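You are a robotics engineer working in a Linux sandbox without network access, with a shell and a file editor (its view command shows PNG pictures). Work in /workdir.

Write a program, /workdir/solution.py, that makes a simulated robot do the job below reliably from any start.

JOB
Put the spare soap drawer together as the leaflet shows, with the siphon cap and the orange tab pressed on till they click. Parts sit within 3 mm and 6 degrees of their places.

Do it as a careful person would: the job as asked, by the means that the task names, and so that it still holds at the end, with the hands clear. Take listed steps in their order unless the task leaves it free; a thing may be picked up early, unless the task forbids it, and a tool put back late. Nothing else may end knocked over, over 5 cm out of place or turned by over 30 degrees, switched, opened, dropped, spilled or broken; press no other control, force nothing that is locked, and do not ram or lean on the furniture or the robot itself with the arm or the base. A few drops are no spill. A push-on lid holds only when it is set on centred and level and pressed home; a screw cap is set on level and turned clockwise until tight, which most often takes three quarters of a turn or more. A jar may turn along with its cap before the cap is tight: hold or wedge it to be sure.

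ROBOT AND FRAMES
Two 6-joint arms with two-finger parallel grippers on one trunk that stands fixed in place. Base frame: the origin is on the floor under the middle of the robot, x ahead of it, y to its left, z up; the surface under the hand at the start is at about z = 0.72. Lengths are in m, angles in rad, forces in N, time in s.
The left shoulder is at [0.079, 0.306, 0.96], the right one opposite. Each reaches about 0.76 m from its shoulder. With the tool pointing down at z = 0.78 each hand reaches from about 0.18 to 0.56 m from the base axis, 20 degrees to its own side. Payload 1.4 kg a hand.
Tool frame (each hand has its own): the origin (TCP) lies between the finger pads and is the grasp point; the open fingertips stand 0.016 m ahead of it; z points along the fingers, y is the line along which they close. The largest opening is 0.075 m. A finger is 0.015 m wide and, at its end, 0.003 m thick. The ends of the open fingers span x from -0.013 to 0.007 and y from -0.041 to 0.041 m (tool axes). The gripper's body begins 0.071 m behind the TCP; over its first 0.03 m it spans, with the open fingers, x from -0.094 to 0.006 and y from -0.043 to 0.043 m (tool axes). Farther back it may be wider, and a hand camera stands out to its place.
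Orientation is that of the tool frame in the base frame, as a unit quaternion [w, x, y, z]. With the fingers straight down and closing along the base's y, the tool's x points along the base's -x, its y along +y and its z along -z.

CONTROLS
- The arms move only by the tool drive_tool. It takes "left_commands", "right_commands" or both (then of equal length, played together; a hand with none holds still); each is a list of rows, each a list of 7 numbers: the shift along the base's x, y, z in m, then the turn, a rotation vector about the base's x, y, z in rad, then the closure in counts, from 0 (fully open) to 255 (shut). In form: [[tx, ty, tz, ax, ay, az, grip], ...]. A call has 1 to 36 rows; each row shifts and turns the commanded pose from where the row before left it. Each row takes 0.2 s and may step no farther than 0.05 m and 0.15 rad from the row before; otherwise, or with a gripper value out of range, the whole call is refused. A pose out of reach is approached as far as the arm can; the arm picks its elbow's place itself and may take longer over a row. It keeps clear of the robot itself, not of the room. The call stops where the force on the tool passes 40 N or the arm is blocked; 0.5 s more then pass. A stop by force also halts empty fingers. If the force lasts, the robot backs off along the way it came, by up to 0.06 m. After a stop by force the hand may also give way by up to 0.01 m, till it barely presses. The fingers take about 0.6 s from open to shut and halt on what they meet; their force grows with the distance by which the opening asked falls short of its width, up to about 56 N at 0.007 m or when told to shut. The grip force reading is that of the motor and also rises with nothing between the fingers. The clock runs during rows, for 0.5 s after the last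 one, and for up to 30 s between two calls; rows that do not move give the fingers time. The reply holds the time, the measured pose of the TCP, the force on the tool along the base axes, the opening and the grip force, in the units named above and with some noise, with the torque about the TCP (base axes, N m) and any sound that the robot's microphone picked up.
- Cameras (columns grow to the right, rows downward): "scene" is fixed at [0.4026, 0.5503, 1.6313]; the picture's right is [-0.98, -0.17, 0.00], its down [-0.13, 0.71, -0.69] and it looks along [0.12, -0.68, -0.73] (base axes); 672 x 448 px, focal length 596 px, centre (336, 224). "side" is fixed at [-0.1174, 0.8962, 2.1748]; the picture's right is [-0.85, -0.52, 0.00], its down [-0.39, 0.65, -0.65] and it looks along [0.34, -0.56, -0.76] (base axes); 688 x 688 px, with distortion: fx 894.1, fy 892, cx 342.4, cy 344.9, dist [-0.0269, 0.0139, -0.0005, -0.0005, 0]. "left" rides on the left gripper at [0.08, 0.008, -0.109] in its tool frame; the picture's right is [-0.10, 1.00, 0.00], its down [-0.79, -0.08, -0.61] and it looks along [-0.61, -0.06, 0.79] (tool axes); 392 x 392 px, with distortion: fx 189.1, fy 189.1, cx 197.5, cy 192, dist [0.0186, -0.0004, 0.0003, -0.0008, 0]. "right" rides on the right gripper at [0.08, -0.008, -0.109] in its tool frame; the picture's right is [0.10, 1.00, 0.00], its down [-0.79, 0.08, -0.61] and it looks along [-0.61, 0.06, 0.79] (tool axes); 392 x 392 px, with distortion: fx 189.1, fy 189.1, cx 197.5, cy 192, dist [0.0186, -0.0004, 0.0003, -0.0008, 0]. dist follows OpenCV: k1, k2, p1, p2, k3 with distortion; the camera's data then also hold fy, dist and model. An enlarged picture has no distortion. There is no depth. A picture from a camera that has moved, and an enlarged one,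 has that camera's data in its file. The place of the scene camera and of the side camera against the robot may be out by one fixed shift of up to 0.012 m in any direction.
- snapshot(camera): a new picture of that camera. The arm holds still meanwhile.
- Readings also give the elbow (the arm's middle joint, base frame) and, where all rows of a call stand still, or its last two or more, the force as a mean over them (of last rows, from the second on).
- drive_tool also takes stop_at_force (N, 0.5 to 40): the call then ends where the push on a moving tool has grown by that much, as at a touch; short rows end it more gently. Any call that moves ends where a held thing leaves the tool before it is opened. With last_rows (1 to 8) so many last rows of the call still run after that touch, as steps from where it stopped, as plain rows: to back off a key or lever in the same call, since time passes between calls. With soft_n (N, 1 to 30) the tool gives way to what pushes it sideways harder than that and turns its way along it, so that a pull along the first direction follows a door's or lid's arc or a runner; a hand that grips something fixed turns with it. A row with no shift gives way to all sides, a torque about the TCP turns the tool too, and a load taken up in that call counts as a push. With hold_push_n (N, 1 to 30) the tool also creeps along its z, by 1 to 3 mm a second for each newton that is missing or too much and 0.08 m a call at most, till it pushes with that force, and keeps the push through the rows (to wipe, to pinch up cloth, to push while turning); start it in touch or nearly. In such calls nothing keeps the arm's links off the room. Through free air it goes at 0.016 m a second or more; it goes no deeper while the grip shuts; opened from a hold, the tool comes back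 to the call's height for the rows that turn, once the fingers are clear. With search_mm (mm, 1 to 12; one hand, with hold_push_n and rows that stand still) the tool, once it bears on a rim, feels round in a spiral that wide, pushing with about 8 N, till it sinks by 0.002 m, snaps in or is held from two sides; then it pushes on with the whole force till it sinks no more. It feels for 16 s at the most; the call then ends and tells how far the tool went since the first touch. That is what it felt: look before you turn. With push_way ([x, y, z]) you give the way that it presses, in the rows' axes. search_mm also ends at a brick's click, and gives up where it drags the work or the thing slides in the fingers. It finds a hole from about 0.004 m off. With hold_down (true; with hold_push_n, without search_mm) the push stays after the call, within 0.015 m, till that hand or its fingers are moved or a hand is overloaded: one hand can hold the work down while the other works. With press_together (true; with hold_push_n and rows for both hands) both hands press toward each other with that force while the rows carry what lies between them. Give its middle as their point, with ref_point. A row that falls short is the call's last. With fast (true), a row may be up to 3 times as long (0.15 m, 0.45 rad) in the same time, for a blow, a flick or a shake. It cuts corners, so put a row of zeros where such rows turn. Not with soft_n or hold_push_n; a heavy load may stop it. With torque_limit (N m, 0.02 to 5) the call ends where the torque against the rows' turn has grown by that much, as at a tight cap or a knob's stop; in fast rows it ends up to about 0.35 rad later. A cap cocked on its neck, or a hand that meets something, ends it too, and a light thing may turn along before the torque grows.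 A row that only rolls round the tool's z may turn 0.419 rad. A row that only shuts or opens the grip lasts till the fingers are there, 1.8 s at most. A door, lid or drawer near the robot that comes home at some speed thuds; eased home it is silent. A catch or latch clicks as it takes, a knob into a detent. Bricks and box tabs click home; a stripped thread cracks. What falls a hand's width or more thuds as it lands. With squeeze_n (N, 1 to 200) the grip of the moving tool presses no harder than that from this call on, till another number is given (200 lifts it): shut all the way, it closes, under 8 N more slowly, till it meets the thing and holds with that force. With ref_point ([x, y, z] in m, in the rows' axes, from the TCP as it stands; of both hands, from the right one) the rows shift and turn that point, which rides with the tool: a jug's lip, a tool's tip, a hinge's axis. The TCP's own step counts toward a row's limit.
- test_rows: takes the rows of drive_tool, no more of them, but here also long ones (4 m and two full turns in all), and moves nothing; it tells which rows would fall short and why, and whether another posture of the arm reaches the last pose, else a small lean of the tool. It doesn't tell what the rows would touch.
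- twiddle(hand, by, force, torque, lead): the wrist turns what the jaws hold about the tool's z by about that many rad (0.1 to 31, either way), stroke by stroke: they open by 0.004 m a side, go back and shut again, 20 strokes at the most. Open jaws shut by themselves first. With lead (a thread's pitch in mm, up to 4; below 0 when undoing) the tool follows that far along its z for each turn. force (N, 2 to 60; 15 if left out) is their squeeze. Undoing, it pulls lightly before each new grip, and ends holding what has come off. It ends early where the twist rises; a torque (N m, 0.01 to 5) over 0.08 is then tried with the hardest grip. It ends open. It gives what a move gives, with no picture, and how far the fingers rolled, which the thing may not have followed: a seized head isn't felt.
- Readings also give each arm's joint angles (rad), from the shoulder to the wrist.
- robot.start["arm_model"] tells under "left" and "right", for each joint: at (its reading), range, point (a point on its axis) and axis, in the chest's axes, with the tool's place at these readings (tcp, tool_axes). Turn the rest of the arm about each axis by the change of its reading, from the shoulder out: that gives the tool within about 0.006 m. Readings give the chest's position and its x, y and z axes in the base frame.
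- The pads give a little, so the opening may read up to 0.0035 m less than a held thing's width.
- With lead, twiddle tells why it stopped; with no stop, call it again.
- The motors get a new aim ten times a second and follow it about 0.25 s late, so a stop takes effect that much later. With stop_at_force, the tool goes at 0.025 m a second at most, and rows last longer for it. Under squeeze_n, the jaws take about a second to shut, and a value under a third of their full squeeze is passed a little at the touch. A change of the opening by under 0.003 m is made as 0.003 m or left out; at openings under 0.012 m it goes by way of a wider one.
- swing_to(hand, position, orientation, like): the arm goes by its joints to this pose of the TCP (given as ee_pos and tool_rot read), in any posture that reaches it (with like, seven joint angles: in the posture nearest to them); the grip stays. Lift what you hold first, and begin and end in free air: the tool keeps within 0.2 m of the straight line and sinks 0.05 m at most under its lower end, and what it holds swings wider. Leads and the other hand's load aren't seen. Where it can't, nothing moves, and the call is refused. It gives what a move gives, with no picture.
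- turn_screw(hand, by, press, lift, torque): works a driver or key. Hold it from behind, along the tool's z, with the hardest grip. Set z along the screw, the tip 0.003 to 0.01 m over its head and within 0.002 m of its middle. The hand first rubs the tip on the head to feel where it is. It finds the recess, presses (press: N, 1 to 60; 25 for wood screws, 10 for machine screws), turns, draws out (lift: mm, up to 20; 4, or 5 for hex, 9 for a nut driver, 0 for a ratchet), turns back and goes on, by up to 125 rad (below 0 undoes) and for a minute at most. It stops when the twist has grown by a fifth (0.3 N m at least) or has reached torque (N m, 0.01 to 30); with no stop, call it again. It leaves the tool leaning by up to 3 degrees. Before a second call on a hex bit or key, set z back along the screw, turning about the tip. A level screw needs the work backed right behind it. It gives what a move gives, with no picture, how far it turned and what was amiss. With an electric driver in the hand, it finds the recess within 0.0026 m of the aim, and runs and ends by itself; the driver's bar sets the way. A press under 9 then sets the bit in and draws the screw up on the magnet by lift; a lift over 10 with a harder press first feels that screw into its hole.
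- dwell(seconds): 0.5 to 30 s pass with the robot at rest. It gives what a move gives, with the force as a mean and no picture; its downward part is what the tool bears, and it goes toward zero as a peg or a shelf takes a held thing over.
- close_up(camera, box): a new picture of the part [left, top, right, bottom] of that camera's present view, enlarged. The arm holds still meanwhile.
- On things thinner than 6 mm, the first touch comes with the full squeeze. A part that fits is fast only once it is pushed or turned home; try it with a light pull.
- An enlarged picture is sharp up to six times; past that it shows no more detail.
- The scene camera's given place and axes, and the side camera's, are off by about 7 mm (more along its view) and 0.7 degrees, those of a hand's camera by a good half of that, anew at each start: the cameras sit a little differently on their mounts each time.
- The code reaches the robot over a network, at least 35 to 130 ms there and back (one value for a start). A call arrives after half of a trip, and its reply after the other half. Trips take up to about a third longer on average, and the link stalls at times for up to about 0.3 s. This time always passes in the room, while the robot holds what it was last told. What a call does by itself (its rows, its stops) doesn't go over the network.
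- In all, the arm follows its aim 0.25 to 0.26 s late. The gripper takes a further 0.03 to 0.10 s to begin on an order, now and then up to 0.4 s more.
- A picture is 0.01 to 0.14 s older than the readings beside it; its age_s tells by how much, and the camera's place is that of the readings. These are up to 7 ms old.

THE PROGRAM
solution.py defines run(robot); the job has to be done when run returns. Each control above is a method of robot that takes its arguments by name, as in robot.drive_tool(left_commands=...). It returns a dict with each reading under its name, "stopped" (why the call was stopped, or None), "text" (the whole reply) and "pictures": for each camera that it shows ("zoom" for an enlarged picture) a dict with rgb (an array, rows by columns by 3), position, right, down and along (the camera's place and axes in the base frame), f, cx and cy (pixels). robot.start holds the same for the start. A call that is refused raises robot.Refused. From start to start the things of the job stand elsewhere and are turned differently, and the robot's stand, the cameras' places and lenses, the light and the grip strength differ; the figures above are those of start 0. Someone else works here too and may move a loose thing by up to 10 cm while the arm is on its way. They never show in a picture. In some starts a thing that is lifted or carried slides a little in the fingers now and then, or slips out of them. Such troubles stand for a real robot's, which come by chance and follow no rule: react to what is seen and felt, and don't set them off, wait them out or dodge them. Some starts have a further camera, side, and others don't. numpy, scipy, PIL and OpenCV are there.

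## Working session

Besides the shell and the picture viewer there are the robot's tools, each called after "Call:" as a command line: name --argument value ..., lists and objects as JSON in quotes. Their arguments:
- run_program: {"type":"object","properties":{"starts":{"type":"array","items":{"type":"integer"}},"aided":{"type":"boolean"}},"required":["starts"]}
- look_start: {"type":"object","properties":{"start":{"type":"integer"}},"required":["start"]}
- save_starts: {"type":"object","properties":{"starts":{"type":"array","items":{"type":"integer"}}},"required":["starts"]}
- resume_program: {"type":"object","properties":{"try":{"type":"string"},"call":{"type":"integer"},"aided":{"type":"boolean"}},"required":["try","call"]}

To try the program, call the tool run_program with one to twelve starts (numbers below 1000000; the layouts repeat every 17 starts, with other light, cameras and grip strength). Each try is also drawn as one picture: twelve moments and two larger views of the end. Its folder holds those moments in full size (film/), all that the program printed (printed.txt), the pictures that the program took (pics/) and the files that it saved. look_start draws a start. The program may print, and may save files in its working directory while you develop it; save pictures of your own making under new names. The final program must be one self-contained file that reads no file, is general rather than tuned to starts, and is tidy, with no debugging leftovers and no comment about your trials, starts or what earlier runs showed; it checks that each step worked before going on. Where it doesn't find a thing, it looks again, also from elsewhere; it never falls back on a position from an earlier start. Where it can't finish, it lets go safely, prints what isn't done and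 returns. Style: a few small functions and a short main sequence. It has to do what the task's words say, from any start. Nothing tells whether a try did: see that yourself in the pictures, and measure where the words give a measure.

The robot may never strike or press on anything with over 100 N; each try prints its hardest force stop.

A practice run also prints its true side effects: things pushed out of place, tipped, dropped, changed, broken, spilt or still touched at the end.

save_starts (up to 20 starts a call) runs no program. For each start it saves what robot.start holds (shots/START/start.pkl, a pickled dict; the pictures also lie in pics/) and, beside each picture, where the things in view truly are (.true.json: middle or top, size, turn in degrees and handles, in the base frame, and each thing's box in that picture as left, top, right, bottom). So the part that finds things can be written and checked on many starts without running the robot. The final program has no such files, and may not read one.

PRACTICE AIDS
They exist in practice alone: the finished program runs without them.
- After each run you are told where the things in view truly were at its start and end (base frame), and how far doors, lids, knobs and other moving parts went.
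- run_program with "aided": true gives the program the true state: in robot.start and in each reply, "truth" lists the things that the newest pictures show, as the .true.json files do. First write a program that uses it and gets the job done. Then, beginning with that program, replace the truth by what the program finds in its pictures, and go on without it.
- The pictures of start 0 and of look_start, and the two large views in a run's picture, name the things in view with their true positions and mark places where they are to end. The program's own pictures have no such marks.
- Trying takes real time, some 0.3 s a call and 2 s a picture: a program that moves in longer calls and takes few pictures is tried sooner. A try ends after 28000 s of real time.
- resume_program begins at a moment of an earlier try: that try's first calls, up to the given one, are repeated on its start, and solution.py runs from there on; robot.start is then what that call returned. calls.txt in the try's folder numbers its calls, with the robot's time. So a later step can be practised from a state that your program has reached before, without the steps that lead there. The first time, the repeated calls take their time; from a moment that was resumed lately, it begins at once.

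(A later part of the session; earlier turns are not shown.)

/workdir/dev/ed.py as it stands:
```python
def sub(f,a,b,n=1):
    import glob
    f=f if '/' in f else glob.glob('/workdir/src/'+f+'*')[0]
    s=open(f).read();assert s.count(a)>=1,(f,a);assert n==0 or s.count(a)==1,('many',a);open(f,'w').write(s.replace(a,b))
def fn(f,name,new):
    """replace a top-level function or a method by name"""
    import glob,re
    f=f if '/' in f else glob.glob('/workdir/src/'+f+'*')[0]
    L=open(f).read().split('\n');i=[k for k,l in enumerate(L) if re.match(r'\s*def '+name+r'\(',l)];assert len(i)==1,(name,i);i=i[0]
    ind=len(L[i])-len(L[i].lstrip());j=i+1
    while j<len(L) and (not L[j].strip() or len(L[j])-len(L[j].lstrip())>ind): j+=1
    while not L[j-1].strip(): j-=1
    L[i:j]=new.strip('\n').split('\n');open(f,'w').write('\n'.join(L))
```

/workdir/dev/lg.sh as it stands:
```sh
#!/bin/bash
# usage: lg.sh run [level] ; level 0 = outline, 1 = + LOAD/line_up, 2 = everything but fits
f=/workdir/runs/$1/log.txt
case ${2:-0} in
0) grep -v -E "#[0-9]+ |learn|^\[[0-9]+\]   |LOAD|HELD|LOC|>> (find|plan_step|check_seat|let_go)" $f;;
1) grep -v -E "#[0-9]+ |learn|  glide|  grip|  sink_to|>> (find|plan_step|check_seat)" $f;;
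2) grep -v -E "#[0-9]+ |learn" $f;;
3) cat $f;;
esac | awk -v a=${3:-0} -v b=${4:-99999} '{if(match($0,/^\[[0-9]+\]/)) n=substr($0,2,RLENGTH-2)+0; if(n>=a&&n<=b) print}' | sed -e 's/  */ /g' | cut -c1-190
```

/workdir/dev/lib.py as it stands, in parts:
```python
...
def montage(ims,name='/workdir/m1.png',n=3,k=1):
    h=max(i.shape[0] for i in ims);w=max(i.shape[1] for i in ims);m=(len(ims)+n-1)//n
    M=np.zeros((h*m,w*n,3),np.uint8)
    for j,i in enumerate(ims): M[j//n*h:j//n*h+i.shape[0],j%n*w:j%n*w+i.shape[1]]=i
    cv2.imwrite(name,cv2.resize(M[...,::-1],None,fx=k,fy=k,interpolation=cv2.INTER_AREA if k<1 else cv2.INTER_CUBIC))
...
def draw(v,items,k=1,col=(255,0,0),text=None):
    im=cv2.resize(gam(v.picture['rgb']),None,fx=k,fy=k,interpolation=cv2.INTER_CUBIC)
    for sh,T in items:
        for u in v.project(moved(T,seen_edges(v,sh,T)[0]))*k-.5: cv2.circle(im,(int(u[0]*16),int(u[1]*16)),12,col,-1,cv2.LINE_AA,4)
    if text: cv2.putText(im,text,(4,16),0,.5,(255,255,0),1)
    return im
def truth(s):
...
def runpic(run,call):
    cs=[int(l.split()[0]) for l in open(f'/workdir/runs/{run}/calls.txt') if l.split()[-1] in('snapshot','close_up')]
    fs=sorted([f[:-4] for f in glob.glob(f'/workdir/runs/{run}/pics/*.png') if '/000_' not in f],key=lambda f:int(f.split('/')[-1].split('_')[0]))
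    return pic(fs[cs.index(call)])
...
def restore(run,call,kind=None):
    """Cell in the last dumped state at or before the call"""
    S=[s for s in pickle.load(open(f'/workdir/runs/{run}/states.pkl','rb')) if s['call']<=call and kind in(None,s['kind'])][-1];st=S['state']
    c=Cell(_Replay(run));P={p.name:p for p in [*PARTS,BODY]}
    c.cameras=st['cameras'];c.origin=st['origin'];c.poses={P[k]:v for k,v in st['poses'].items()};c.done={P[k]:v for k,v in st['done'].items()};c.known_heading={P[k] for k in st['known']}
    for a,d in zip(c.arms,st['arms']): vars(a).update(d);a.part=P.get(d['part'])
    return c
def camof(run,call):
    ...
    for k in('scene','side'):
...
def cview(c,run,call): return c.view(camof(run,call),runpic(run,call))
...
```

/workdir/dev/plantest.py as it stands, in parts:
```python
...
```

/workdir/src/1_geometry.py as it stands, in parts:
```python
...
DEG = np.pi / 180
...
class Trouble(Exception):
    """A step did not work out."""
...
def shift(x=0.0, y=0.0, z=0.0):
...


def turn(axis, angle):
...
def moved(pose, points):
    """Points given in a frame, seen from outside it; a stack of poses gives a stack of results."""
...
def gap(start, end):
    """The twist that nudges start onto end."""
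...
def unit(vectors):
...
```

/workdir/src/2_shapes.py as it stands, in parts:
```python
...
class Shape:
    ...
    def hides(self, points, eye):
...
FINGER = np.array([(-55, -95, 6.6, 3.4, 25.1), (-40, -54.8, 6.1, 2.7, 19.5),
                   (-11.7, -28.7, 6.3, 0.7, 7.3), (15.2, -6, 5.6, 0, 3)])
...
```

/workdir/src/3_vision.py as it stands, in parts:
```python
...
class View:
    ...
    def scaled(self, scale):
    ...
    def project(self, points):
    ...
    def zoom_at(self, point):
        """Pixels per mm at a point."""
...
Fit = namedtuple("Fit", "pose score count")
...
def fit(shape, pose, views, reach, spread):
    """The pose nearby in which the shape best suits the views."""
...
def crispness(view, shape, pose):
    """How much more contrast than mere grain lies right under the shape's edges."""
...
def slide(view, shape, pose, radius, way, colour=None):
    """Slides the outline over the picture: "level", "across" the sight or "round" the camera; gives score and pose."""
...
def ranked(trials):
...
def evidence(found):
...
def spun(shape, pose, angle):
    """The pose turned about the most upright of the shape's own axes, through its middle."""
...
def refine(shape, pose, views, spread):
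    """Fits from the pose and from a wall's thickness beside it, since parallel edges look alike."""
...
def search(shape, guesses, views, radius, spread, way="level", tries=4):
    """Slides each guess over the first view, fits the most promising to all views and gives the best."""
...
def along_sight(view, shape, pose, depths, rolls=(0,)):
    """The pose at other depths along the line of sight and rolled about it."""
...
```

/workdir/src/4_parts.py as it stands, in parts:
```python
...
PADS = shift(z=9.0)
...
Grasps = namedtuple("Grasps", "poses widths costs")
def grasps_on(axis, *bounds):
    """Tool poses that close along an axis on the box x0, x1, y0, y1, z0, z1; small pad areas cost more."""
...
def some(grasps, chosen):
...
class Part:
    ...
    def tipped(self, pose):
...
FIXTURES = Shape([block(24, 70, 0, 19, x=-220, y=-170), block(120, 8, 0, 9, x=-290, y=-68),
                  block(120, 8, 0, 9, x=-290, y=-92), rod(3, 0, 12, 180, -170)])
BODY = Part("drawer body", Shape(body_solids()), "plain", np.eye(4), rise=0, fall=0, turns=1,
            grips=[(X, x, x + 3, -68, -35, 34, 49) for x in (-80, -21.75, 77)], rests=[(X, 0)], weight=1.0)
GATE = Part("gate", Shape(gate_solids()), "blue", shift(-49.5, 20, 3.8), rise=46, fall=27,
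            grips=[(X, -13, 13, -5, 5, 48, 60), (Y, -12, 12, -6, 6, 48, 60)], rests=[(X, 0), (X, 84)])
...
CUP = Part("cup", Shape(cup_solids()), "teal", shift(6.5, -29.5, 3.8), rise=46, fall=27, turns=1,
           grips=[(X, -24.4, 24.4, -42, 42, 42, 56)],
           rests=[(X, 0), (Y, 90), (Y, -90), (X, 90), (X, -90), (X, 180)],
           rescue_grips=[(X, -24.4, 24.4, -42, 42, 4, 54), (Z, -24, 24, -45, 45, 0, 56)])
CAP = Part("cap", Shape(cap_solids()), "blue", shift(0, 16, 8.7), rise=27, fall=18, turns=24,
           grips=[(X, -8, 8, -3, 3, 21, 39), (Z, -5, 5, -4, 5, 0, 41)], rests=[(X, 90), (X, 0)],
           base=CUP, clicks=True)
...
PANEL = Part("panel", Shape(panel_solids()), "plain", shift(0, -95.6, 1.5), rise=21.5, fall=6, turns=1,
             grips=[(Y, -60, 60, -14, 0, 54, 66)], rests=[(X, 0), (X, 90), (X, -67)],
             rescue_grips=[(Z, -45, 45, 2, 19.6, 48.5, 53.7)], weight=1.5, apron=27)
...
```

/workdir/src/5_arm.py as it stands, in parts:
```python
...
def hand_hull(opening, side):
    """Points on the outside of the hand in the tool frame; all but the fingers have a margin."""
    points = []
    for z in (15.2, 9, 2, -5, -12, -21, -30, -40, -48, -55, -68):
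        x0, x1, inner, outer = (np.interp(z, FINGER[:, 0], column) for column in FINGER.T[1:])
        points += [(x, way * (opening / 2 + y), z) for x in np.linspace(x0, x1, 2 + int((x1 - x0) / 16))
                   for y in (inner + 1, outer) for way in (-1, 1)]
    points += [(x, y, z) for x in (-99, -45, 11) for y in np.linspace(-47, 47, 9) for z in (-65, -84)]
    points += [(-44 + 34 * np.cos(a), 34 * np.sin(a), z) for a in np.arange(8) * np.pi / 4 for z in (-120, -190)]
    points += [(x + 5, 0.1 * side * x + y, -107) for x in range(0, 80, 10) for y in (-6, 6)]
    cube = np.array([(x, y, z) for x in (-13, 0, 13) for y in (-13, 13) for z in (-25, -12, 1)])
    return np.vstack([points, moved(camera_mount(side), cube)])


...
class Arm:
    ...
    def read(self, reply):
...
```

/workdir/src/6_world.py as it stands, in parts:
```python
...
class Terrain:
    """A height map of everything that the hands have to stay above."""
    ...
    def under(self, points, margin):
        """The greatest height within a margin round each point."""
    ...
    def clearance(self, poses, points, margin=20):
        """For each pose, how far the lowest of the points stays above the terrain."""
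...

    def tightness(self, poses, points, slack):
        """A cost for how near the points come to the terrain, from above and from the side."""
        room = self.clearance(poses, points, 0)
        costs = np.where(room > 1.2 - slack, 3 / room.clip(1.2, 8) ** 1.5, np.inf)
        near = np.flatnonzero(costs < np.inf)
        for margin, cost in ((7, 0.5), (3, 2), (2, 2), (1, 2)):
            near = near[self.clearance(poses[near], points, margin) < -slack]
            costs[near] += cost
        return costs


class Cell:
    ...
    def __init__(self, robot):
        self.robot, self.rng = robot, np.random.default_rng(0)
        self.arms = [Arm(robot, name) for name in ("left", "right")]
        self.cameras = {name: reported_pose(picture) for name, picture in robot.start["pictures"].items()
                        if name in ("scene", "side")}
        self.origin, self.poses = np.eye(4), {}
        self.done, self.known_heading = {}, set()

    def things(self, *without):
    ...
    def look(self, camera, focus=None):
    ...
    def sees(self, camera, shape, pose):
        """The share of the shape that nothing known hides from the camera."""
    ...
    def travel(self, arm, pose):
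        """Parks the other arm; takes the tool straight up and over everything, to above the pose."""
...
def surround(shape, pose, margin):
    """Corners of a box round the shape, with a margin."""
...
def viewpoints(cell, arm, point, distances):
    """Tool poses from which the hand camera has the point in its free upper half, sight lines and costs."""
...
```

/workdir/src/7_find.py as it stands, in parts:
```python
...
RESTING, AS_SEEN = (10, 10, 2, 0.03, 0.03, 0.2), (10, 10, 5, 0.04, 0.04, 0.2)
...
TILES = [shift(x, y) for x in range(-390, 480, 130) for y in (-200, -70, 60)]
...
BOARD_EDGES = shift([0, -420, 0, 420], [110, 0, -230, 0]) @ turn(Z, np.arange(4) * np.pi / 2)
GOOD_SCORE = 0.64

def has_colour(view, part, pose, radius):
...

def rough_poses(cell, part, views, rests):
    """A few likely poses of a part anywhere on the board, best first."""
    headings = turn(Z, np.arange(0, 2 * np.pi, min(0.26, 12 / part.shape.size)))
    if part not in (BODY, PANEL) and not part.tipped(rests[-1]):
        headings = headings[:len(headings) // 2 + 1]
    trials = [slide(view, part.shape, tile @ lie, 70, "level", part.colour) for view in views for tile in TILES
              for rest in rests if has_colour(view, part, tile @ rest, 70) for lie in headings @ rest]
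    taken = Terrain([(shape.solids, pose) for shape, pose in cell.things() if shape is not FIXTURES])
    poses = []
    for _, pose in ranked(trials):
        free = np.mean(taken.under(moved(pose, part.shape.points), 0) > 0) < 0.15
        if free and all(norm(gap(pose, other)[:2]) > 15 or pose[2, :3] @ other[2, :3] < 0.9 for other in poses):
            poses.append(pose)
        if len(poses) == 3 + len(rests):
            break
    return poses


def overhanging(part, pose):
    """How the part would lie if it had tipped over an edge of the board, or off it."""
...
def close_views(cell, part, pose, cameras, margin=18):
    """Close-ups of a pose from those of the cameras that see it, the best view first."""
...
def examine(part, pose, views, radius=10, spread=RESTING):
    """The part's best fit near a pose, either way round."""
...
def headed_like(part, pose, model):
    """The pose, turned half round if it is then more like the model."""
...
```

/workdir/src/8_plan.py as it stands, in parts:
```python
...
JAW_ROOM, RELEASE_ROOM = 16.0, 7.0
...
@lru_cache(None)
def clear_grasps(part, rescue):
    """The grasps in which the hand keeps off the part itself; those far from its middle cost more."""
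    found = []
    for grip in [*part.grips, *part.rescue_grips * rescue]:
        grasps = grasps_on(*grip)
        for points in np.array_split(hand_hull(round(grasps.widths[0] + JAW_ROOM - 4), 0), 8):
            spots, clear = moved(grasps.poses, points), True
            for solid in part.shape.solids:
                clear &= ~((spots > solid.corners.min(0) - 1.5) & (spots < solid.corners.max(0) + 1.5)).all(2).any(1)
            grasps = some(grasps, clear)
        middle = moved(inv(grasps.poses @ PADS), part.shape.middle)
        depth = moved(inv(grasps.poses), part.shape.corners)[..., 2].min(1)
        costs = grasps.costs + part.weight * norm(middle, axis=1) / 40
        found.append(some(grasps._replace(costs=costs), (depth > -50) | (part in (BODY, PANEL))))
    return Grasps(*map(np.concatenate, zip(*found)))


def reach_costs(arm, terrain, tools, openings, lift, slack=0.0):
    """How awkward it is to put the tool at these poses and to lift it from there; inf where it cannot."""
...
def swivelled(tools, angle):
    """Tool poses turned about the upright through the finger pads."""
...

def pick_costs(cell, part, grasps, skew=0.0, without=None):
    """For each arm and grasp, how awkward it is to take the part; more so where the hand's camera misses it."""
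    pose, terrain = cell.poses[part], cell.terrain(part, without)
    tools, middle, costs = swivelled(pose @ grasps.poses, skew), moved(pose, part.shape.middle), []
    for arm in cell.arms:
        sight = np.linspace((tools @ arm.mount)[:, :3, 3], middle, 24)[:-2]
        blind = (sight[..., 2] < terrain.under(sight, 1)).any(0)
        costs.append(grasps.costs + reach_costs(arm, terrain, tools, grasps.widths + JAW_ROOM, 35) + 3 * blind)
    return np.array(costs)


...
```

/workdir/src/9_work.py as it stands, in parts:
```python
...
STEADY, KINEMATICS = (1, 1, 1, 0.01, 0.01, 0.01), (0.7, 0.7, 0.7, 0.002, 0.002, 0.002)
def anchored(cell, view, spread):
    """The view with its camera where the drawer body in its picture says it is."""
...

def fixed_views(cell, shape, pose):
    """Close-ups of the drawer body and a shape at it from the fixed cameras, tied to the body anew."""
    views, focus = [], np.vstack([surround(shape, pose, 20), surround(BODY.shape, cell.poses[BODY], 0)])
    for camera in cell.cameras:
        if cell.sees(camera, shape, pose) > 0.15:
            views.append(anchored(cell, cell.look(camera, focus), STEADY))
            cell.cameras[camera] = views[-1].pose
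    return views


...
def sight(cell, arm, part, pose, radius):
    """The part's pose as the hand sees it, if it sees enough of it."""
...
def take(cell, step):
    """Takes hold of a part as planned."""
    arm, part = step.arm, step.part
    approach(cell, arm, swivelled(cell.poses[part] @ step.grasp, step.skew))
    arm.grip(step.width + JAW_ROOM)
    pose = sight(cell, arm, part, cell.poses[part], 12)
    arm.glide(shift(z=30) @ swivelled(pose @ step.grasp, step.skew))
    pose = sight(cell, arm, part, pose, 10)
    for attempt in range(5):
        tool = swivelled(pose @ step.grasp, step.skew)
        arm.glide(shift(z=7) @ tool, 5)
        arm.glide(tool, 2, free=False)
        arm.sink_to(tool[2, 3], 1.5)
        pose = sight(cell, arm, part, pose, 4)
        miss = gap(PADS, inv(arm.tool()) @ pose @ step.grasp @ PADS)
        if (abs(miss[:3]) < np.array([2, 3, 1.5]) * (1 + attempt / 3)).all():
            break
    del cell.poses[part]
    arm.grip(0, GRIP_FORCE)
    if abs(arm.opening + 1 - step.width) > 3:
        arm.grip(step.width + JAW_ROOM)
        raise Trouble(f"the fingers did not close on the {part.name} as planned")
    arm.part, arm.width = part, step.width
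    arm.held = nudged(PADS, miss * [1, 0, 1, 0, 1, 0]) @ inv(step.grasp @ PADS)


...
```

View /workdir/m1.png

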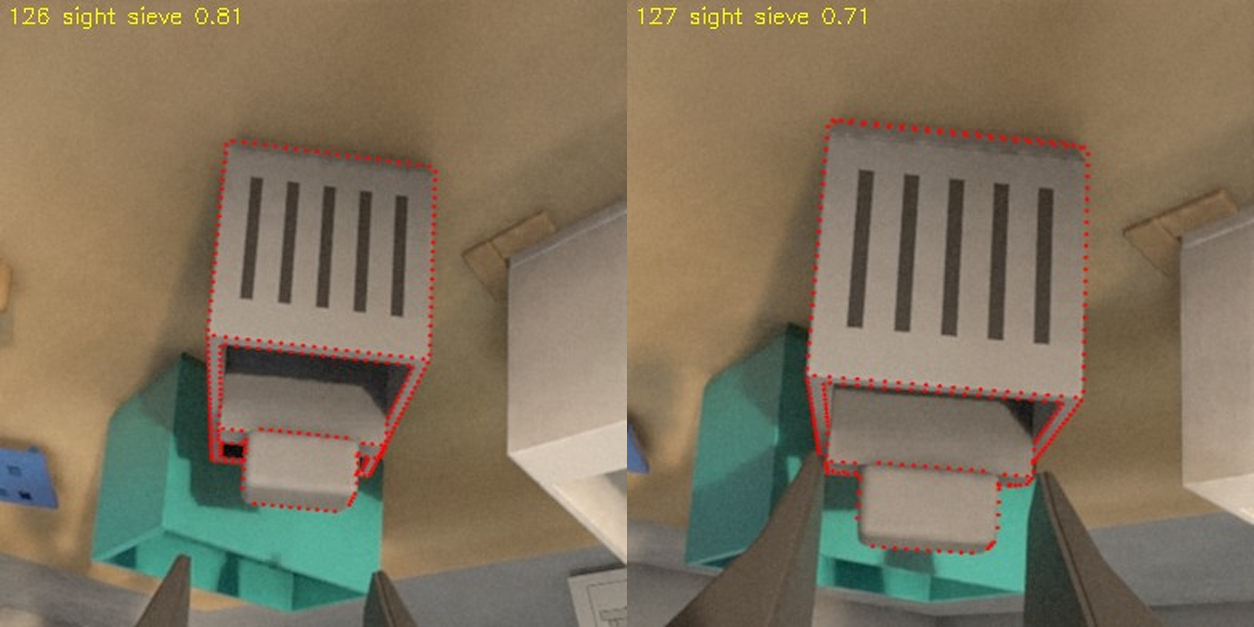

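View /workdir/m2.png

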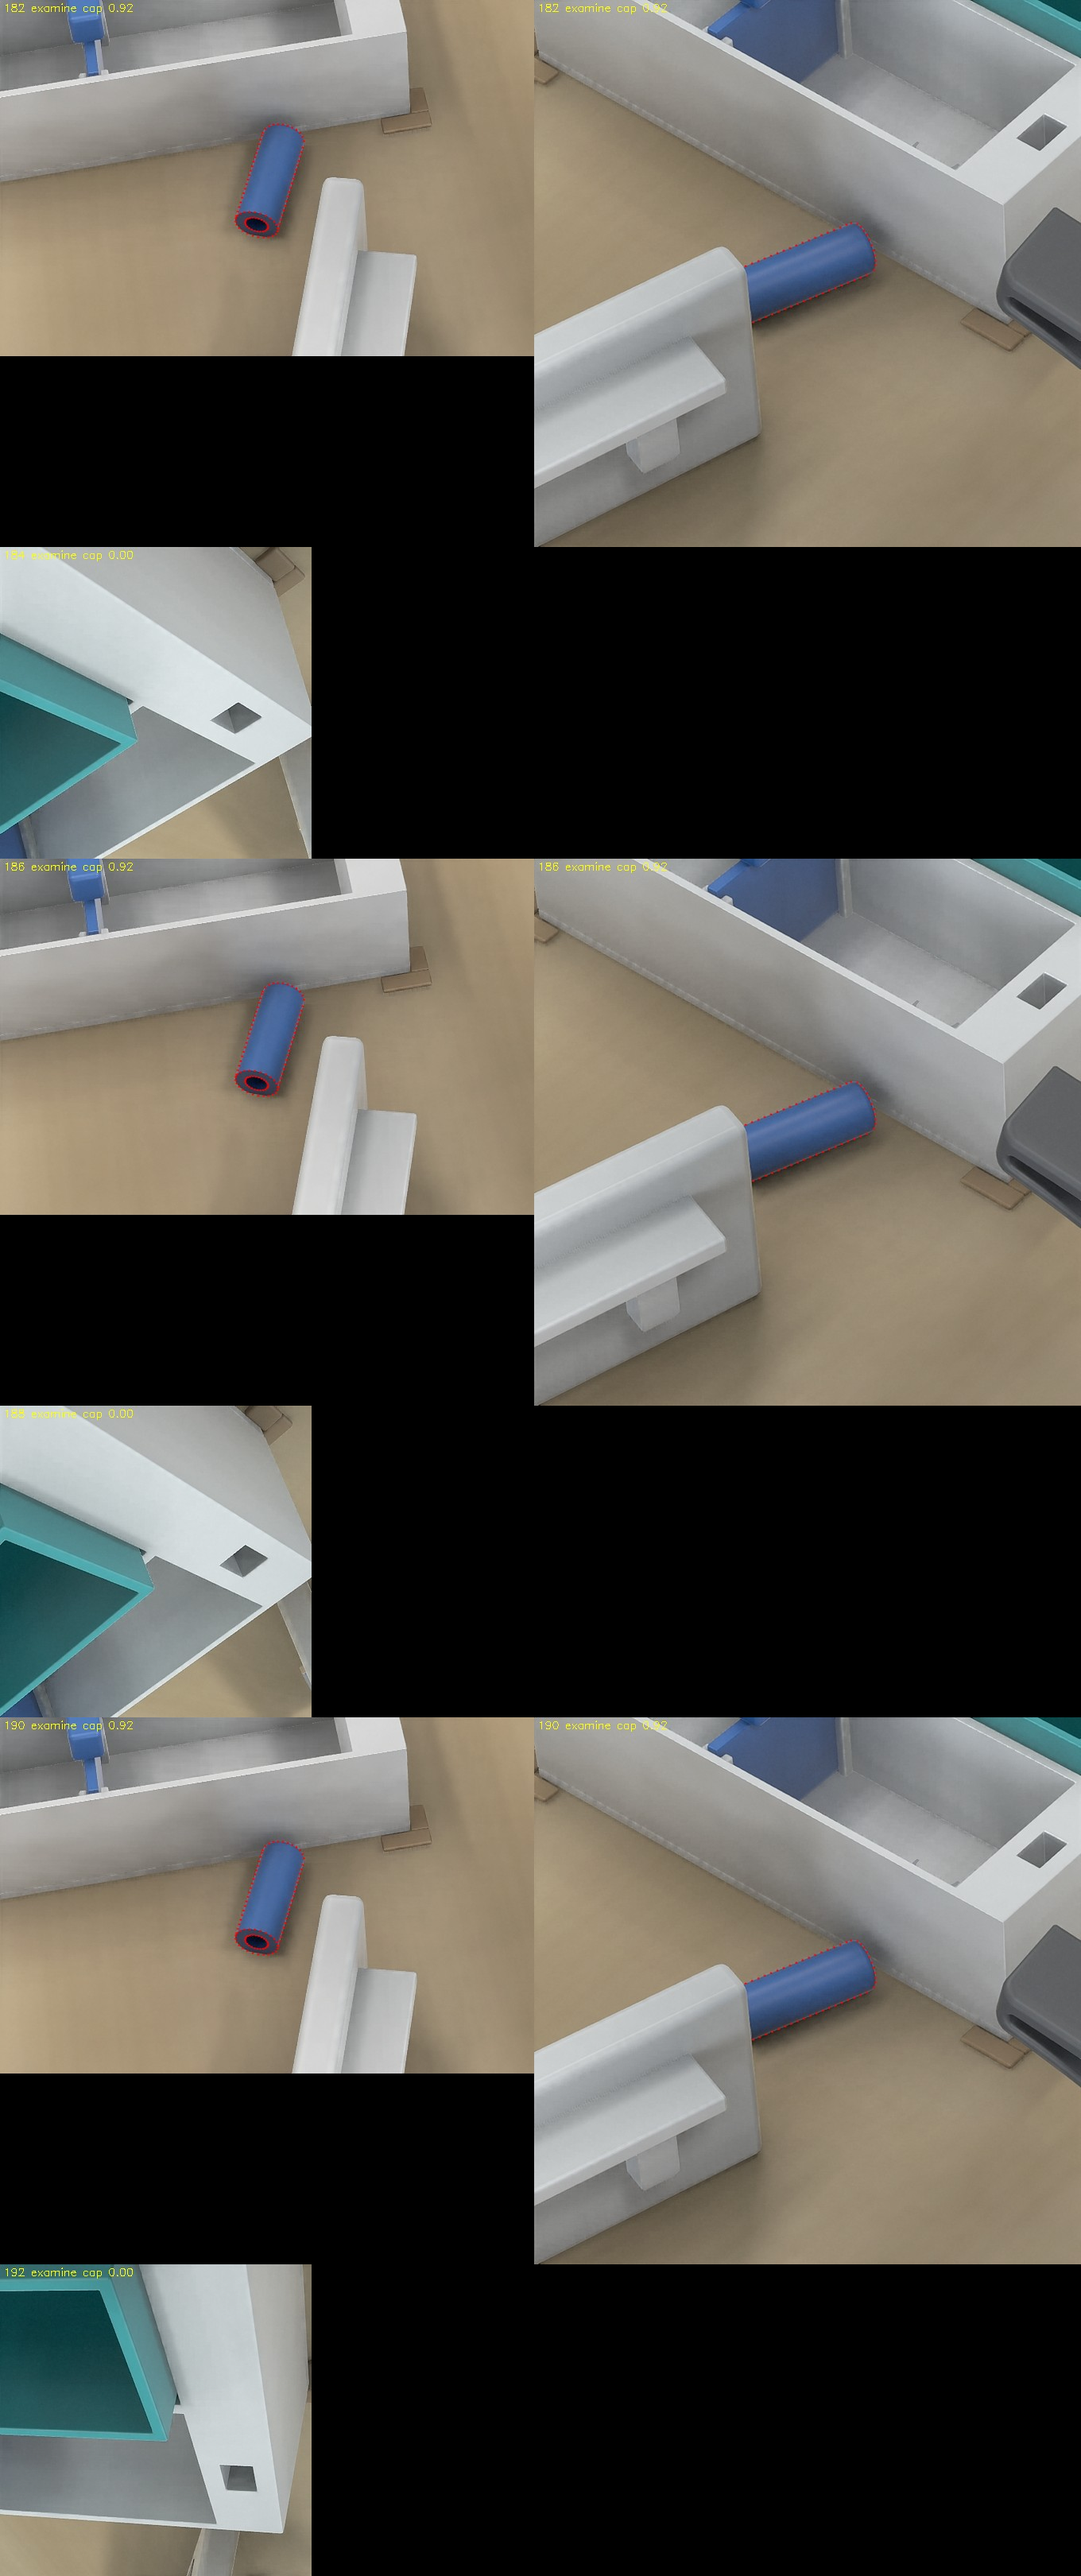

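```bash
cd /workdir; cp -r src dev/src_ctx6_begin; cat src/1_geometry.py; sed -n '1,74p' src/2_shapes.py
```

```text
"""Puts the spare soap drawer together: gate, sieve, cup, siphon cap, grid, tab, front panel.

Lengths are in mm and poses are 4x4 matrices. The world frame is that of the drawer body
as first seen: origin under its middle, x to its right, y towards its back, z up.
"""
from collections import namedtuple
from contextlib import suppress
from dataclasses import dataclass
from functools import lru_cache

import cv2
import numpy as np
from numpy.lib.stride_tricks import sliding_window_view
from numpy.linalg import inv, norm
from scipy.optimize import least_squares
from scipy.spatial.transform import Rotation

X, Y, Z = AXES = np.eye(3)
DEG = np.pi / 180
BOARD_TOP = 729.0


class Trouble(Exception):
    """A step did not work out."""


# ---------------------------------------------------------------- poses

def shift(x=0.0, y=0.0, z=0.0):
    place = np.stack(np.broadcast_arrays(x, y, z), -1)
    pose = np.tile(np.eye(4), place.shape[:-1] + (1, 1))
    pose[..., :3, 3] = place
    return pose


def turn(axis, angle):
    pose = np.tile(np.eye(4), np.shape(angle) + (1, 1))
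    vectors = np.reshape(angle, (-1, 1)) * axis
    pose[..., :3, :3] = Rotation.from_rotvec(vectors).as_matrix().reshape(np.shape(angle) + (3, 3))
    return pose


def moved(pose, points):
    """Points given in a frame, seen from outside it; a stack of poses gives a stack of results."""
    result = np.atleast_2d(points) @ np.swapaxes(pose[..., :3, :3], -1, -2) + pose[..., None, :3, 3]
    return result if np.ndim(points) > 1 else result[..., 0, :]


def nudged(pose, twist):
    """The pose shifted by twist[:3] and turned about its own origin by twist[3:]."""
    result = shift(*(pose[:3, 3] + twist[:3]))
    result[:3, :3] = Rotation.from_rotvec(twist[3:]).as_matrix() @ pose[:3, :3]
    return result


def gap(start, end):
    """The twist that nudges start onto end."""
    rotation = Rotation.from_matrix(end[..., :3, :3] @ np.swapaxes(start[..., :3, :3], -1, -2))
    return np.concatenate([end[..., :3, 3] - start[..., :3, 3], rotation.as_rotvec()], -1)


def frame(place, right, down, along):
    u, _, v = np.linalg.svd(np.transpose([right, down, along]))
    pose = shift(*place)
    pose[:3, :3] = u @ v
    return pose


def unit(vectors):
    return vectors / (norm(vectors, axis=-1, keepdims=True) + 1e-12)
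# ---------------------------------------------------------------- shapes

Solid = namedtuple("Solid", "edges planes corners")
SAMPLE_STEP = 2.0


def edge(start, end, face_a, face_b, radius=0.0):
    """Samples of an edge, each: point, direction, normals of its two faces, rounding radius."""
    count = max(1, int(norm(end - start) / SAMPLE_STEP + 0.37))
    points = start + np.outer((np.arange(count) + 0.5) / count, end - start)
    return np.c_[points, np.tile(np.r_[unit(end - start), face_a, face_b, radius], (count, 1))]


def frustum(low, high, radius=0.0, ends=(True, True)):
    """The solid between two level rectangles, each given as (z, x0, x1, y0, y1)."""
    inset = radius * np.array([[1, 1, -1, 1, -1], [-1, 1, -1, 1, -1]])
    lo, hi = (np.array([[r[i], r[j], r[0]] for i, j in ((2, 4), (1, 4), (1, 3), (2, 3))])
              for r in np.array([low, high], float) + inset)
    sides = unit(np.cross(np.roll(lo, -1, 0) - lo, hi - lo))
    edges = [edge(lo[i], hi[i], sides[i], sides[i - 1], radius) for i in range(4)]
    for ring, face, wanted in zip((lo, hi), (-Z, Z), ends):
        edges += [edge(ring[i], ring[(i + 1) % 4], sides[i], face, radius) for i in range(4) if wanted]
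    normals, corners = np.vstack([sides, sides, Z, -Z]), np.vstack([lo, hi])
    planes = np.c_[normals, (corners @ normals.T).max(0) + 0.7 * radius]
    return Solid(np.vstack(edges), planes, corners + radius * np.sign(corners - corners.mean(0)))


def box(x0, x1, y0, y1, z0, z1, radius=0.0):
    return frustum((z0, x0, x1, y0, y1), (z1, x0, x1, y0, y1), radius)


def block(width, depth, z0, z1, radius=0.0, x=0.0, y=0.0):
    return box(x - width / 2, x + width / 2, y - depth / 2, y + depth / 2, z0, z1, radius)


def wedge(width, depth, z0, z1, flare, x=0.0, y=0.0, ends=(True, True)):
    """A block whose lower end is smaller by flare = (in x, in y) on each side."""
    top = np.array([z1, x - width / 2, x + width / 2, y - depth / 2, y + depth / 2])
    return frustum(top + [z0 - z1, flare[0], -flare[0], flare[1], -flare[1]], top, ends=ends)


def tub(width, depth, z0, z1, wall):
    x, y = (width - wall) / 2, (depth - wall) / 2
    return ([block(wall, depth, z0, z1, x=side * x) for side in (-1, 1)]
            + [block(width - 2 * wall, wall, z0, z1, y=side * y) for side in (-1, 1)])


def rod(radius, z0, z1, x=0.0, y=0.0, rounding=0.0, bore=0.0):
    """An upright cylinder, with a rounded top and a bore from below if asked."""
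    angles = np.arange(24) * np.pi / 12
    out, one = np.c_[np.cos(angles), np.sin(angles), 0 * angles], np.ones((24, 1))
    foot, head = np.array([x, y, z0], float), np.array([x, y, z1 - rounding], float)
    edges = [edge(foot, head, a, b, radius) for a in (X, -X) for b in (Y, -Y)]
    rings = [(foot, radius, -Z, 1, 0), (head, radius - rounding, Z, 1, rounding)]
    for centre, size, face, side, soft in rings + [(foot, bore, -Z, -1, 0)] * (bore > 0):
        edges.append(np.c_[centre + size * out, np.cross(Z, out), one * face, side * out, one * soft])
    normals = np.vstack([out[::3], Z, -Z])
    limits = np.r_[out[::3] @ foot + 0.9 * radius, z1 - 0.3 * rounding, -z0]
    corners = np.vstack([foot + radius * out[::3], head + rounding * Z + radius * out[::3]])
    return Solid(np.vstack(edges), np.c_[normals, limits], corners)


class Shape:
    """A union of convex solids that knows which of its edges show from where."""

    def __init__(self, solids):
        self.solids = solids
        self.planes = np.array([solid.planes for solid in solids])
        self.corners = np.vstack([solid.corners for solid in solids])
        self.middle = (self.corners.min(0) + self.corners.max(0)) / 2
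        self.size = norm(np.ptp(self.corners, axis=0))
        edges = np.vstack([solid.edges[~self.buried(solid.edges, k)] for k, solid in enumerate(solids)])
        self.points, self.ways, self.face_a, self.face_b, self.radii = np.split(edges, [3, 6, 9, 12], 1)
```

```bash
cd /workdir; cat > /tmp/e.py <<'EOF'
exec(open('dev/ed.py').read())
sub('5','''    for z in (15.2, 9, 2, -5, -12, -21, -30, -40, -48, -55, -68):
        x0, x1, inner, outer = (np.interp(z, FINGER[:, 0], column) for column in FINGER.T[1:])
        points += [(x, way * (opening / 2 + y), z) for x in np.linspace(x0, x1, 2 + int((x1 - x0) / 16))
                   for y in (inner + 1, outer) for way in (-1, 1)]
''','''    for z in (15.2, 12, 8.5, 5, 1, -5, -12, -21, -30, -40, -48, -55, -68):
        x0, x1, inner, outer = (np.interp(z, FINGER[:, 0], column) for column in FINGER.T[1:])
        across = np.linspace(x0, x1, 2 + int((x1 - x0) / (5 if z > 15 else 16)))
        points += [(x, way * (opening / 2 + y), z) for x in across for y in (inner + 1, outer) for way in (-1, 1)]
''')
fn('8','clear_grasps','''
def clear_grasps(part, rescue):
    """The grasps in which the hand keeps off the part itself; those far from its middle cost more."""
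    found = []
    for grip in [*part.grips, *part.rescue_grips * rescue]:
        grasps = grasps_on(*grip)
        hulls = np.vstack([hand_hull(round(grasps.widths[0] + room), 0) for room in (5, JAW_ROOM)])
        for points in np.array_split(hulls, 20):
            spots, clear = moved(grasps.poses, points), True
            for solid in part.shape.solids:
                clear &= ~((spots > solid.corners.min(0) - 2.6) & (spots < solid.corners.max(0) + 2.6)).all(2).any(1)
            grasps = some(grasps, clear)
        middle = moved(inv(grasps.poses @ PADS), part.shape.middle)
        depth = moved(inv(grasps.poses), part.shape.corners)[..., 2].min(1)
        costs = grasps.costs + part.weight * norm(middle, axis=1) / 40
        found.append(some(grasps._replace(costs=costs), (depth > -50) | (part in (BODY, PANEL))))
    return Grasps(*map(np.concatenate, zip(*found)))
''')
sub('6','''    def tightness(self, poses''','''    def hides(self, point, eyes):
        sights = point + np.multiply.outer(np.arange(6, 120, 4), unit(eyes - point))
        return (sights[..., 2] < self.under(sights, 1)).any(0)

    def tightness(self, poses''')
fn('8','pick_costs','''
def pick_costs(cell, part, grasps, skew=0.0, without=None):
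    """For each arm and grasp, how awkward it is to take the part; more so unseen, or as it has failed before."""
    pose, terrain = cell.poses[part], cell.terrain(part, without)
    tools, middle = swivelled(pose @ grasps.poses, skew), moved(pose, part.shape.middle)
    failures = sum(norm(gap(tool, tools) / np.repeat([8, 0.25], 3), axis=1) < 1 for tool in cell.failed_grasps)
    return np.array([grasps.costs + 2 * failures + 3 * terrain.hides(middle, (tools @ arm.mount)[:, :3, 3])
                     + reach_costs(arm, terrain, tools, grasps.widths + JAW_ROOM, 35) for arm in cell.arms])
''')
sub('6','self.done, self.known_heading = {}, set()','self.done, self.known_heading, self.failed_grasps = {}, set(), []')
sub('9','''    arm.grip(step.width + JAW_ROOM)
    pose = sight(cell, arm, part, cell.poses[part], 12)
''','''    arm.grip(step.width + JAW_ROOM)
    cell.failed_grasps.append(swivelled(cell.poses[part] @ step.grasp, step.skew))
    pose = sight(cell, arm, part, cell.poses[part], 12)
''')
sub('9','''    arm.part, arm.width = part, step.width
''','''    cell.failed_grasps.pop()
    arm.part, arm.width = part, step.width
''')
fn('9','fixed_views','''
def fixed_views(cell, shape, pose):
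    """Close-ups of the drawer body and a shape at it from the fixed cameras, tied to the body anew."""
    focus = np.vstack([surround(shape, pose, 20), surround(BODY.shape, cell.poses[BODY], 0)])
    return [anchored(cell, cell.look(camera, focus), STEADY)
            for camera in cell.cameras if cell.sees(camera, shape, pose) > 0.15]
''')
EOF
python3 /tmp/e.py; cat dev/planall.py; cat dev/pa.sh; dev/lg.sh 024_start24 0 60 500 | grep -v -E "TEXT|>> take"; dev/lg.sh 024_start24 2 415 500 | cut -c1-130| tail -22 | head -14
```

```text
exec(open('/workdir/dev/plantest.py').read())
import resource
for s in map(int,sys.argv[1:]):
    cell=mk(s);o=[]
    for p in PARTS:
        for _ in range(5):
            st=plan_pull(cell,p) or plan_clearing(cell,p)
            if not st: break
            if st.part is BODY: cell.poses[BODY]=st.spot;o.append('PULL %s%d x%d c%.1f %d'%(st.arm.name[0],np.arccos(-st.grasp[2,2])/DEG,st.grasp[0,3],st.cost,st.spot[1,3]));continue
            sp=free_spots(cell,st.part,st.part.rests[:1],400);c=reach_costs(st.arm,cell.terrain(st.part),sp@st.grasp,st.width+7,25,3)+4*spot_costs(cell,st.part,sp)
            cell.poses[st.part]=sp[c.argmin()];o.append('CLEAR '+st.part.name)
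        o.append(chain(cell,p))
        cell.poses[p]=cell.goal(p)
        if p.clicks:
            try: a,t,_=plan_press(cell,p);o[-1]+=' P%d'%(np.arccos(-t[2,2])/DEG)
            except Trouble: o[-1]+=' PFAIL'
        cell.done[p]=inv(cell.poses[BODY])@cell.poses.pop(p)
    print(s,*o,sep='|',flush=True)
cd /workdir; export OMP_NUM_THREADS=1 OPENBLAS_NUM_THREADS=1
(python3 dev/planall.py 1 13 0 2 3 4 6 7 8 > /tmp/a.txt 2>&1 &  python3 dev/planall.py 5 14 9 10 11 12 15 16 > /tmp/b.txt 2>&1; wait); cat /tmp/a.txt /tmp/b.txt
[60] << find panel [-201.96 -0.09 34.48] err [-0.24 1.38 0.48] -0.9
[63] << find sieve [ -94.82 -151.17 31.2 ] err [-0.85 1.01 0.2 ] -0.3
[63] << plan_step left tilt 51 w 26.0 cost 2.2 None q [ 0.18 0.63 1.94 0.66 -0.86 -1.58]
[77] >> seat left
[113] << check_seat gate MISFIT [ 0.2 -0.5 0.3 0. -0.2 -0.4]
[113] ADV sieve t=417
[126] >> drag left
[140] << find drawer body [ -4.68 -22.23 30.39] err [ -4.68 -22.23 0.39] 0.0
[140] ADV sieve t=549
[142] << plan_step left tilt 57 w 40.8 cost 4.1 None q [-0.5 0.58 2.5 -0.85 0.36 0.26]
[156] >> seat left
[185] << check_seat sieve MISFIT [-0. 0.3 0.1 -0.2 0.2 -0.2]
[185] ADV cup t=708
[187] >> check_heading cup
[190] << plan_step right tilt 42 w 48.8 cost 2.4 None q [ 0.18 0.74 1.7 0.37 -0.67 -1.07]
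[204] >> seat right
[238] << check_seat cup MISFIT [ 0.4 0.1 0.1 -0.1 -0. 0.1]
[238] ADV cap t=926
[240] >> check_heading cap
[243] << plan_step left tilt 6 w 16.0 cost 10.1 [-290.54 -138.67 8. ] q [-0.55 1.15 0.97 1.01 0.12 0.9 ]
[256] >> set_down left
[270] ADV cap t=1097
[279] << find cap [-308.53 -143.13 7.85] err [ -3.26 -24.33 -0.15] 268.4
[279] >> check_heading cap
[281] << plan_step left tilt 38 w 16.0 cost 4.4 None q [ 0.55 0.79 2.08 0.26 -0.61 1.71]
[295] >> seat left
[336] << check_seat cap MISFIT [-0.9 -0.4 0.7 0.9 -0.3 -0.1]
[336] ADV cap t=1368
[338] >> press cap
[360] << check_seat cap MISFIT [-0.7 -0.1 -0.2 0.1 0.5 -0.2]
[360] ADV grid t=1448
[362] << plan_step left tilt 30 w 12.0 cost 1.7 None q [-0.74 0.92 1.44 0.31 -0.05 -0.12]
[375] >> seat left
[411] << check_seat grid MISFIT [-0.1 -0. 0.4 0. 0.1 -0.1]
[411] ADV tab t=1614
[413] << plan_step right tilt 53 w 28.0 cost 6.5 None q [ 0.43 0.99 1.51 0.11 -0.8 -0.85]
[432] >> seat right
y_out
 (drag if step.part is BODY else deliver)(cell, step.arm, step.spot)
 ~~~~~~~~~~~~~~~~~~~~~~~~~~~~~~~~~~~~~~~~^^^^^^^^^^^^^^^^^^^^^^^^^^^
 File "solution.py", line 1662, in deliver
 seat(cell, arm, cell.goal(part) @ heading, fall)
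 ~~~~^^^^^^^^^^^^^^^^^^^^^^^^^^^^^^^^^^^^^^^^^^^^
 File "solution.py", line 1843, in w
 r=f(*a,**k)
 File "solution.py", line 1630, in seat
 enter(cell, arm, entry)
 ~~~~~^^^^^^^^^^^^^^^^^^
 File "solution.py", line 1604, in enter
 close_up = measure_load(cell, arm)
 File "solution.py", line 1872, in measure_load
 ~~~~~^^^^^^^^
 File "solution.py", line 1865, in _best
 A=_G.pop('adj');r,S,C=max(A,key=lambda a:evidence(a[0]));V={}
 ~~~^^^^^^^^^^^^^^^^^^^^^^^^^^^^^^^
ValueError: max() iterable argument is empty

real 1722 s, cpu 157, 442 calls
y_out
 (drag if step.part is BODY else deliver)(cell, step.arm, step.spot)
 ~~~~~~~~~~~~~~~~~~~~~~~~~~~~~~~~~~~~~~~~^^^^^^^^^^^^^^^^^^^^^^^^^^^
 File "solution.py", line 1662, in deliver
 seat(cell, arm, cell.goal(part) @ heading, fall)
 ~~~~^^^^^^^^^^^^^^^^^^^^^^^^^^^^^^^^^^^^^^^^^^^^
 File "solution.py", line 1843, in w
 r=f(*a,**k)
 File "solution.py", line 1630, in seat
 enter(cell, arm, entry)
 ~~~~~^^^^^^^^^^^^^^^^^^
 File "solution.py", line 1604, in enter
 close_up = measure_load(cell, arm)
 File "solution.py", line 1872, in measure_load
```

```bash
cd /workdir; cat > /tmp/e.py <<'EOF'
exec(open('dev/ed.py').read())
fn('7','peer_at','''
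def peer_at(cell, point, distances, liking=lambda sights: 2 * sights[:, 2], part=None):
    """Brings the better hand's camera to where it has a free view of a point, and gives that arm."""
    options, terrain = [], cell.terrain(part)
    for arm in cell.arms:
        tools, sights, costs = viewpoints(cell, arm, point, distances)
        costs = costs + liking(sights) + 9 * terrain.hides(point, point - sights)
        options += [(cost, arm, tool) for cost, tool in zip(costs, tools)]
    if not options:
        raise Trouble("no hand gets a view there")
    _, arm, tool = min(options, key=lambda option: option[0])
    cell.travel(arm, tool)
    return arm
''')
fn('7','check_heading','''
def heading_vote(part, pose, view):
    """How much better the part suits the view as it is thought to be than turned round; None if it is not there."""
    seen = examine(part, pose, [view], 15, AS_SEEN)
    if seen.score > GOOD_SCORE:
        alike = headed_like(part, seen.pose, pose)
        return crispness(view, part.shape, alike) - crispness(view, part.shape, spun(part.shape, alike, np.pi))


def check_heading(cell, part):
    """Looks at a part, if need be from close by and at the cap end on, until it is plain which way round it is."""
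    pose, cameras, belief, tried = cell.poses[part], cell.cameras, 0, np.zeros((0, 3))
    middle = moved(pose, part.shape.middle)

    def liking(sights):
        return 2 * (sights @ tried.T > 0.97).sum(1) - 4 * abs(sights @ pose[:3, 2])
    for _ in range(6):
        votes = [heading_vote(part, pose, view) for view in close_views(cell, part, pose, cameras)]
        if votes and not any(votes):
            raise Trouble(f"the {part.name} is not where it was")
        belief += sum(filter(None, votes))
        if abs(belief) > 1.2:
            cell.poses[part] = spun(part.shape, pose, np.pi * (belief < 0))
            return cell.known_heading.add(part)
        arm = peer_at(cell, middle, (170, 330), liking, part)
        cameras, tried = [arm.name], np.vstack([tried, unit(middle - arm.camera()[:3, 3])])
    raise Trouble(f"it is not plain which way round the {part.name} is")
''')
EOF
python3 /tmp/e.py; cat > /tmp/t.py <<'EOF'
exec(open('dev/lib.py').read())
import re
for run in sorted(os.listdir('runs')):
    if not run.startswith(('021','024')) or not os.path.exists(f'runs/{run}/states.pkl'): continue
    L=open(f'runs/{run}/log.txt').read()
    try: c=restore(run,150)
    except Exception as e: print(run,'skip');continue
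    s=int(run.split('start')[1])%17;tr=truth(s)[1];o=[]
    for p in (CUP,CAP,PANEL):
        n=int(re.search(r'\[(\d+)\] << find '+p.name,L).group(1))
        for k in (n-1,n):
            if runpic(run,k)['f']<1000 or not camof(run,k): continue
            v=heading_vote(p,headed_like(p,c.poses.get(p,tr[p.name]),tr[p.name]) if p is not CAP else (lambda T:T if T[:3,2]@tr['cap'][:3,2]>0 else spun(CAP.shape,T,np.pi))(c.poses[p]),cview(c,run,k))
            o.append('%s %s'%(p.name,'None' if v is None else '%.1f'%v))
    print(run,*o,sep=' | ')
EOF
python3 /tmp/t.py
```

```text
021_start11 | cup 0.0 | cup 0.0 | cap 10.0 | cap 9.7 | panel 47.8 | panel 57.5
021_start13 | cup None | cup 3.3 | cap 5.9 | cap 5.3 | panel 46.5 | panel 63.8
021_start4 | cup 4.8 | cup 4.9 | cap 5.2 | cap 9.6 | panel 40.2 | panel 40.1
021_start5 | cup 2.4 | cup 0.0 | cap 2.4 | cap 5.0 | panel 64.3 | panel 40.7
021_start9 | cup 1.4 | cap 10.0 | cap 3.2 | panel 67.6 | panel 61.4
024_start1 | cup 2.4 | cup 2.7 | cap 1.6 | cap -1.6 | panel 52.5 | panel 44.7
024_start11 | cup None | cup 1.7 | cap 10.0 | cap None | panel None | panel None
024_start17 | cup 5.2 | cup 3.5 | cap None | cap None | panel 52.8 | panel 46.0
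024_start24 | cup 4.1 | cup 3.2 | cap 6.0 | panel 50.4 | panel 56.8
024_start5 | cup 2.2 | cup 4.9 | cap 2.4 | cap 2.4 | panel 64.2 | panel 47.3
024_start9 | cup None | cap 10.0 | cap 4.3 | panel 67.7 | panel 61.9
```

```bash
cd /workdir; cat > /tmp/e.py <<'EOF'
exec(open('dev/ed.py').read())
sub('7','''        if votes and not any(votes):
''','''        if votes and not any(votes):
            del cell.poses[part]
''')
sub('7','if abs(belief) > 1.2:','if abs(belief) > 2.5:')
fn('7','rough_poses','''
def rough_poses(part, views, rests):
    """Likely poses of a part anywhere on the board, best first."""
    headings = turn(Z, np.arange(0, 2 * np.pi, min(0.26, 12 / part.shape.size)))
    if part not in (BODY, PANEL) and not part.tipped(rests[-1]):
        headings = headings[:len(headings) // 2 + 1]
    trials = [slide(view, part.shape, tile @ lie, 70, "level", part.colour) for view in views for tile in TILES
              for rest in rests if has_colour(view, part, tile @ rest, 70) for lie in headings @ rest]
    return [pose for _, pose in ranked(trials)]


def distinct(part, poses, count, spacing, likeness=0.9):
    """The first few poses that differ in place or in which way is up."""
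    found = []
    for pose in poses:
        if all(norm(moved(pose - other, part.shape.middle)) > spacing or pose[2, :3] @ other[2, :3] < likeness
               for other in found):
            found.append(pose)
        if len(found) == count:
            break
    return found
''')
fn('7','spot','''
def examine_tumbled(cell, part, pose, views):
    """The best fit of a part that shows about where this pose would, lying any way on whatever is there."""
    shape, terrain, fits = part.shape, cell.terrain(), [Fit(pose, 0.0, 0)]
    middle = moved(pose, shape.middle)
    for view in views:
        coarse = view.scaled(min(1.2, 70 / shape.size) / view.zoom_at(middle))
        trials = ranked(slide(coarse, shape, lie, 30, "round", part.colour)
                        for lie in shift(*middle) @ EVERY_WAY @ shift(*-shape.middle))
        for _, trial in trials[:12]:
            fall = np.array(along_sight(view, shape, trial, range(-140, 30, 2)))
            landing = fall[np.argmax(terrain.clearance(fall, shape.points[::3], 0) < 0)]
            fits += [fit(shape, start, views, 4, (5, 5, 4, 0.2, 0.2, 0.2)) for start in (landing, trial)]
    return refine(shape, max(fits, key=evidence).pose, views, AS_SEEN)


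def spot(cell, part, cameras):
    """Searches whole pictures of these cameras and checks each likely place in close-ups."""
    best, whole = Fit(None, 0.0, 0), [cell.look(camera) for camera in cameras]
    taken = Terrain([(shape.solids, pose) for shape, pose in cell.things() if shape is not FIXTURES])
    for rests in (part.rests[:1], part.rests[1:]):
        poses = rough_poses(part, whole, rests)
        free = (pose for pose in poses if np.mean(taken.under(moved(pose, part.shape.points), 0) > 0) < 0.15)
        for pose in distinct(part, free, 3 + len(rests), 15):
            views = close_views(cell, part, pose, {*cameras, *cell.cameras})
            best = max(best, *(examine(part, lie, views) for lie in [pose, *overhanging(part, pose)]), key=evidence)
            if best.score > 0.7 and best.count > 40:
                return best.pose
    for pose in distinct(part, poses, 3, 40, -2):
        views = [cell.look(camera, surround(part.shape, pose, 50)) for camera in cameras]
        seen = examine_tumbled(cell, part, pose, views)
        if seen.score > 0.7 and evidence(seen) > max(evidence(best), 0.4 * part.shape.size):
            return seen.pose
    return best.pose if best.score > GOOD_SCORE and best.count > 40 else None
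''')
sub('7','GOOD_SCORE = 0.64','''EVERY_WAY = np.array([turn(Z, heading * DEG) @ turn(X, tilt * DEG) @ turn(Z, roll) for tilt in range(0, 181, 20)
                      for roll in np.linspace(0, 2 * np.pi, 1 + int(17 * np.sin(tilt * DEG)), False)
                      for heading in range(0, 360, 15)])
GOOD_SCORE = 0.64''')
sub('4','''for x in (-80, -21.75, 77)], rests=[(X, 0)], weight=1.0)''','''for x in (-80, -21.75, 77)], rests=[(X, 0), (X, 2)], weight=1.0)''')
EOF
python3 /tmp/e.py; cat > /tmp/t.py <<'EOF'
exec(open('dev/lib.py').read())
ims=[]
for run,st,w,z in (('024_start17',98,(102,103),(112,113)),('024_start1',94,(98,99),(100,101))):
    c=restore(run,st)
    V=[cview(c,run,k) for k in z];W=[cview(c,run,k) for k in w]
    t=time.time();R=distinct(GATE,rough_poses(GATE,W,GATE.rests[1:]),3,40,-2);print([moved(T,GATE.shape.middle) for T in R],time.time()-t)
    for vs in (V,V[:1],V[1:]):
        t=time.time();b=examine_tumbled(c,GATE,R[0],vs);print(b.score,b.count,evidence(b),moved(b.pose,GATE.shape.middle),b.pose[2,:3],time.time()-t)
        if vs is V:
            for v in V:
                x,y=v.project(moved(b.pose,GATE.shape.middle))[0].astype(int);ims.append(draw(v,[(GATE.shape,b.pose)])[max(0,y-130):y+130,x-130:x+130])
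montage(ims,n=4)
EOF
python3 /tmp/t.py
```

```text
[array([ 197.63, -179.03,    4.86]), array([ 315.63, -143.33,    4.86]), array([ 242.59, -168.34,    4.86])] 0.5037999153137207
0.7519911 300 90.59733 [ 191.86 -181.92   10.96] [ 0.29 -0.96  0.01] 9.479555606842041
0.7589244 149 46.02974 [ 193.53 -181.15    8.78] [ 0.29 -0.96  0.  ] 3.564877986907959
0.7366533 152 43.57131 [ 194.98 -180.02    6.56] [-0.28  0.96  0.  ] 3.7393012046813965
[array([-295.02,  -48.32,    4.86]), array([-324.99,  -75.03,    4.86])] 0.22502613067626953
0.81645215 77 28.216816 [-297.76  -49.73   14.62] [-0.08 -0.98  0.2 ] 7.806126117706299
0.81645215 77 28.216816 [-297.76  -49.73   14.62] [-0.08 -0.98  0.2 ] 3.409747362136841
0.0 0 -0.0 [-295.02  -48.32    4.86] [0.   0.99 0.1 ] 2.880866289138794
```

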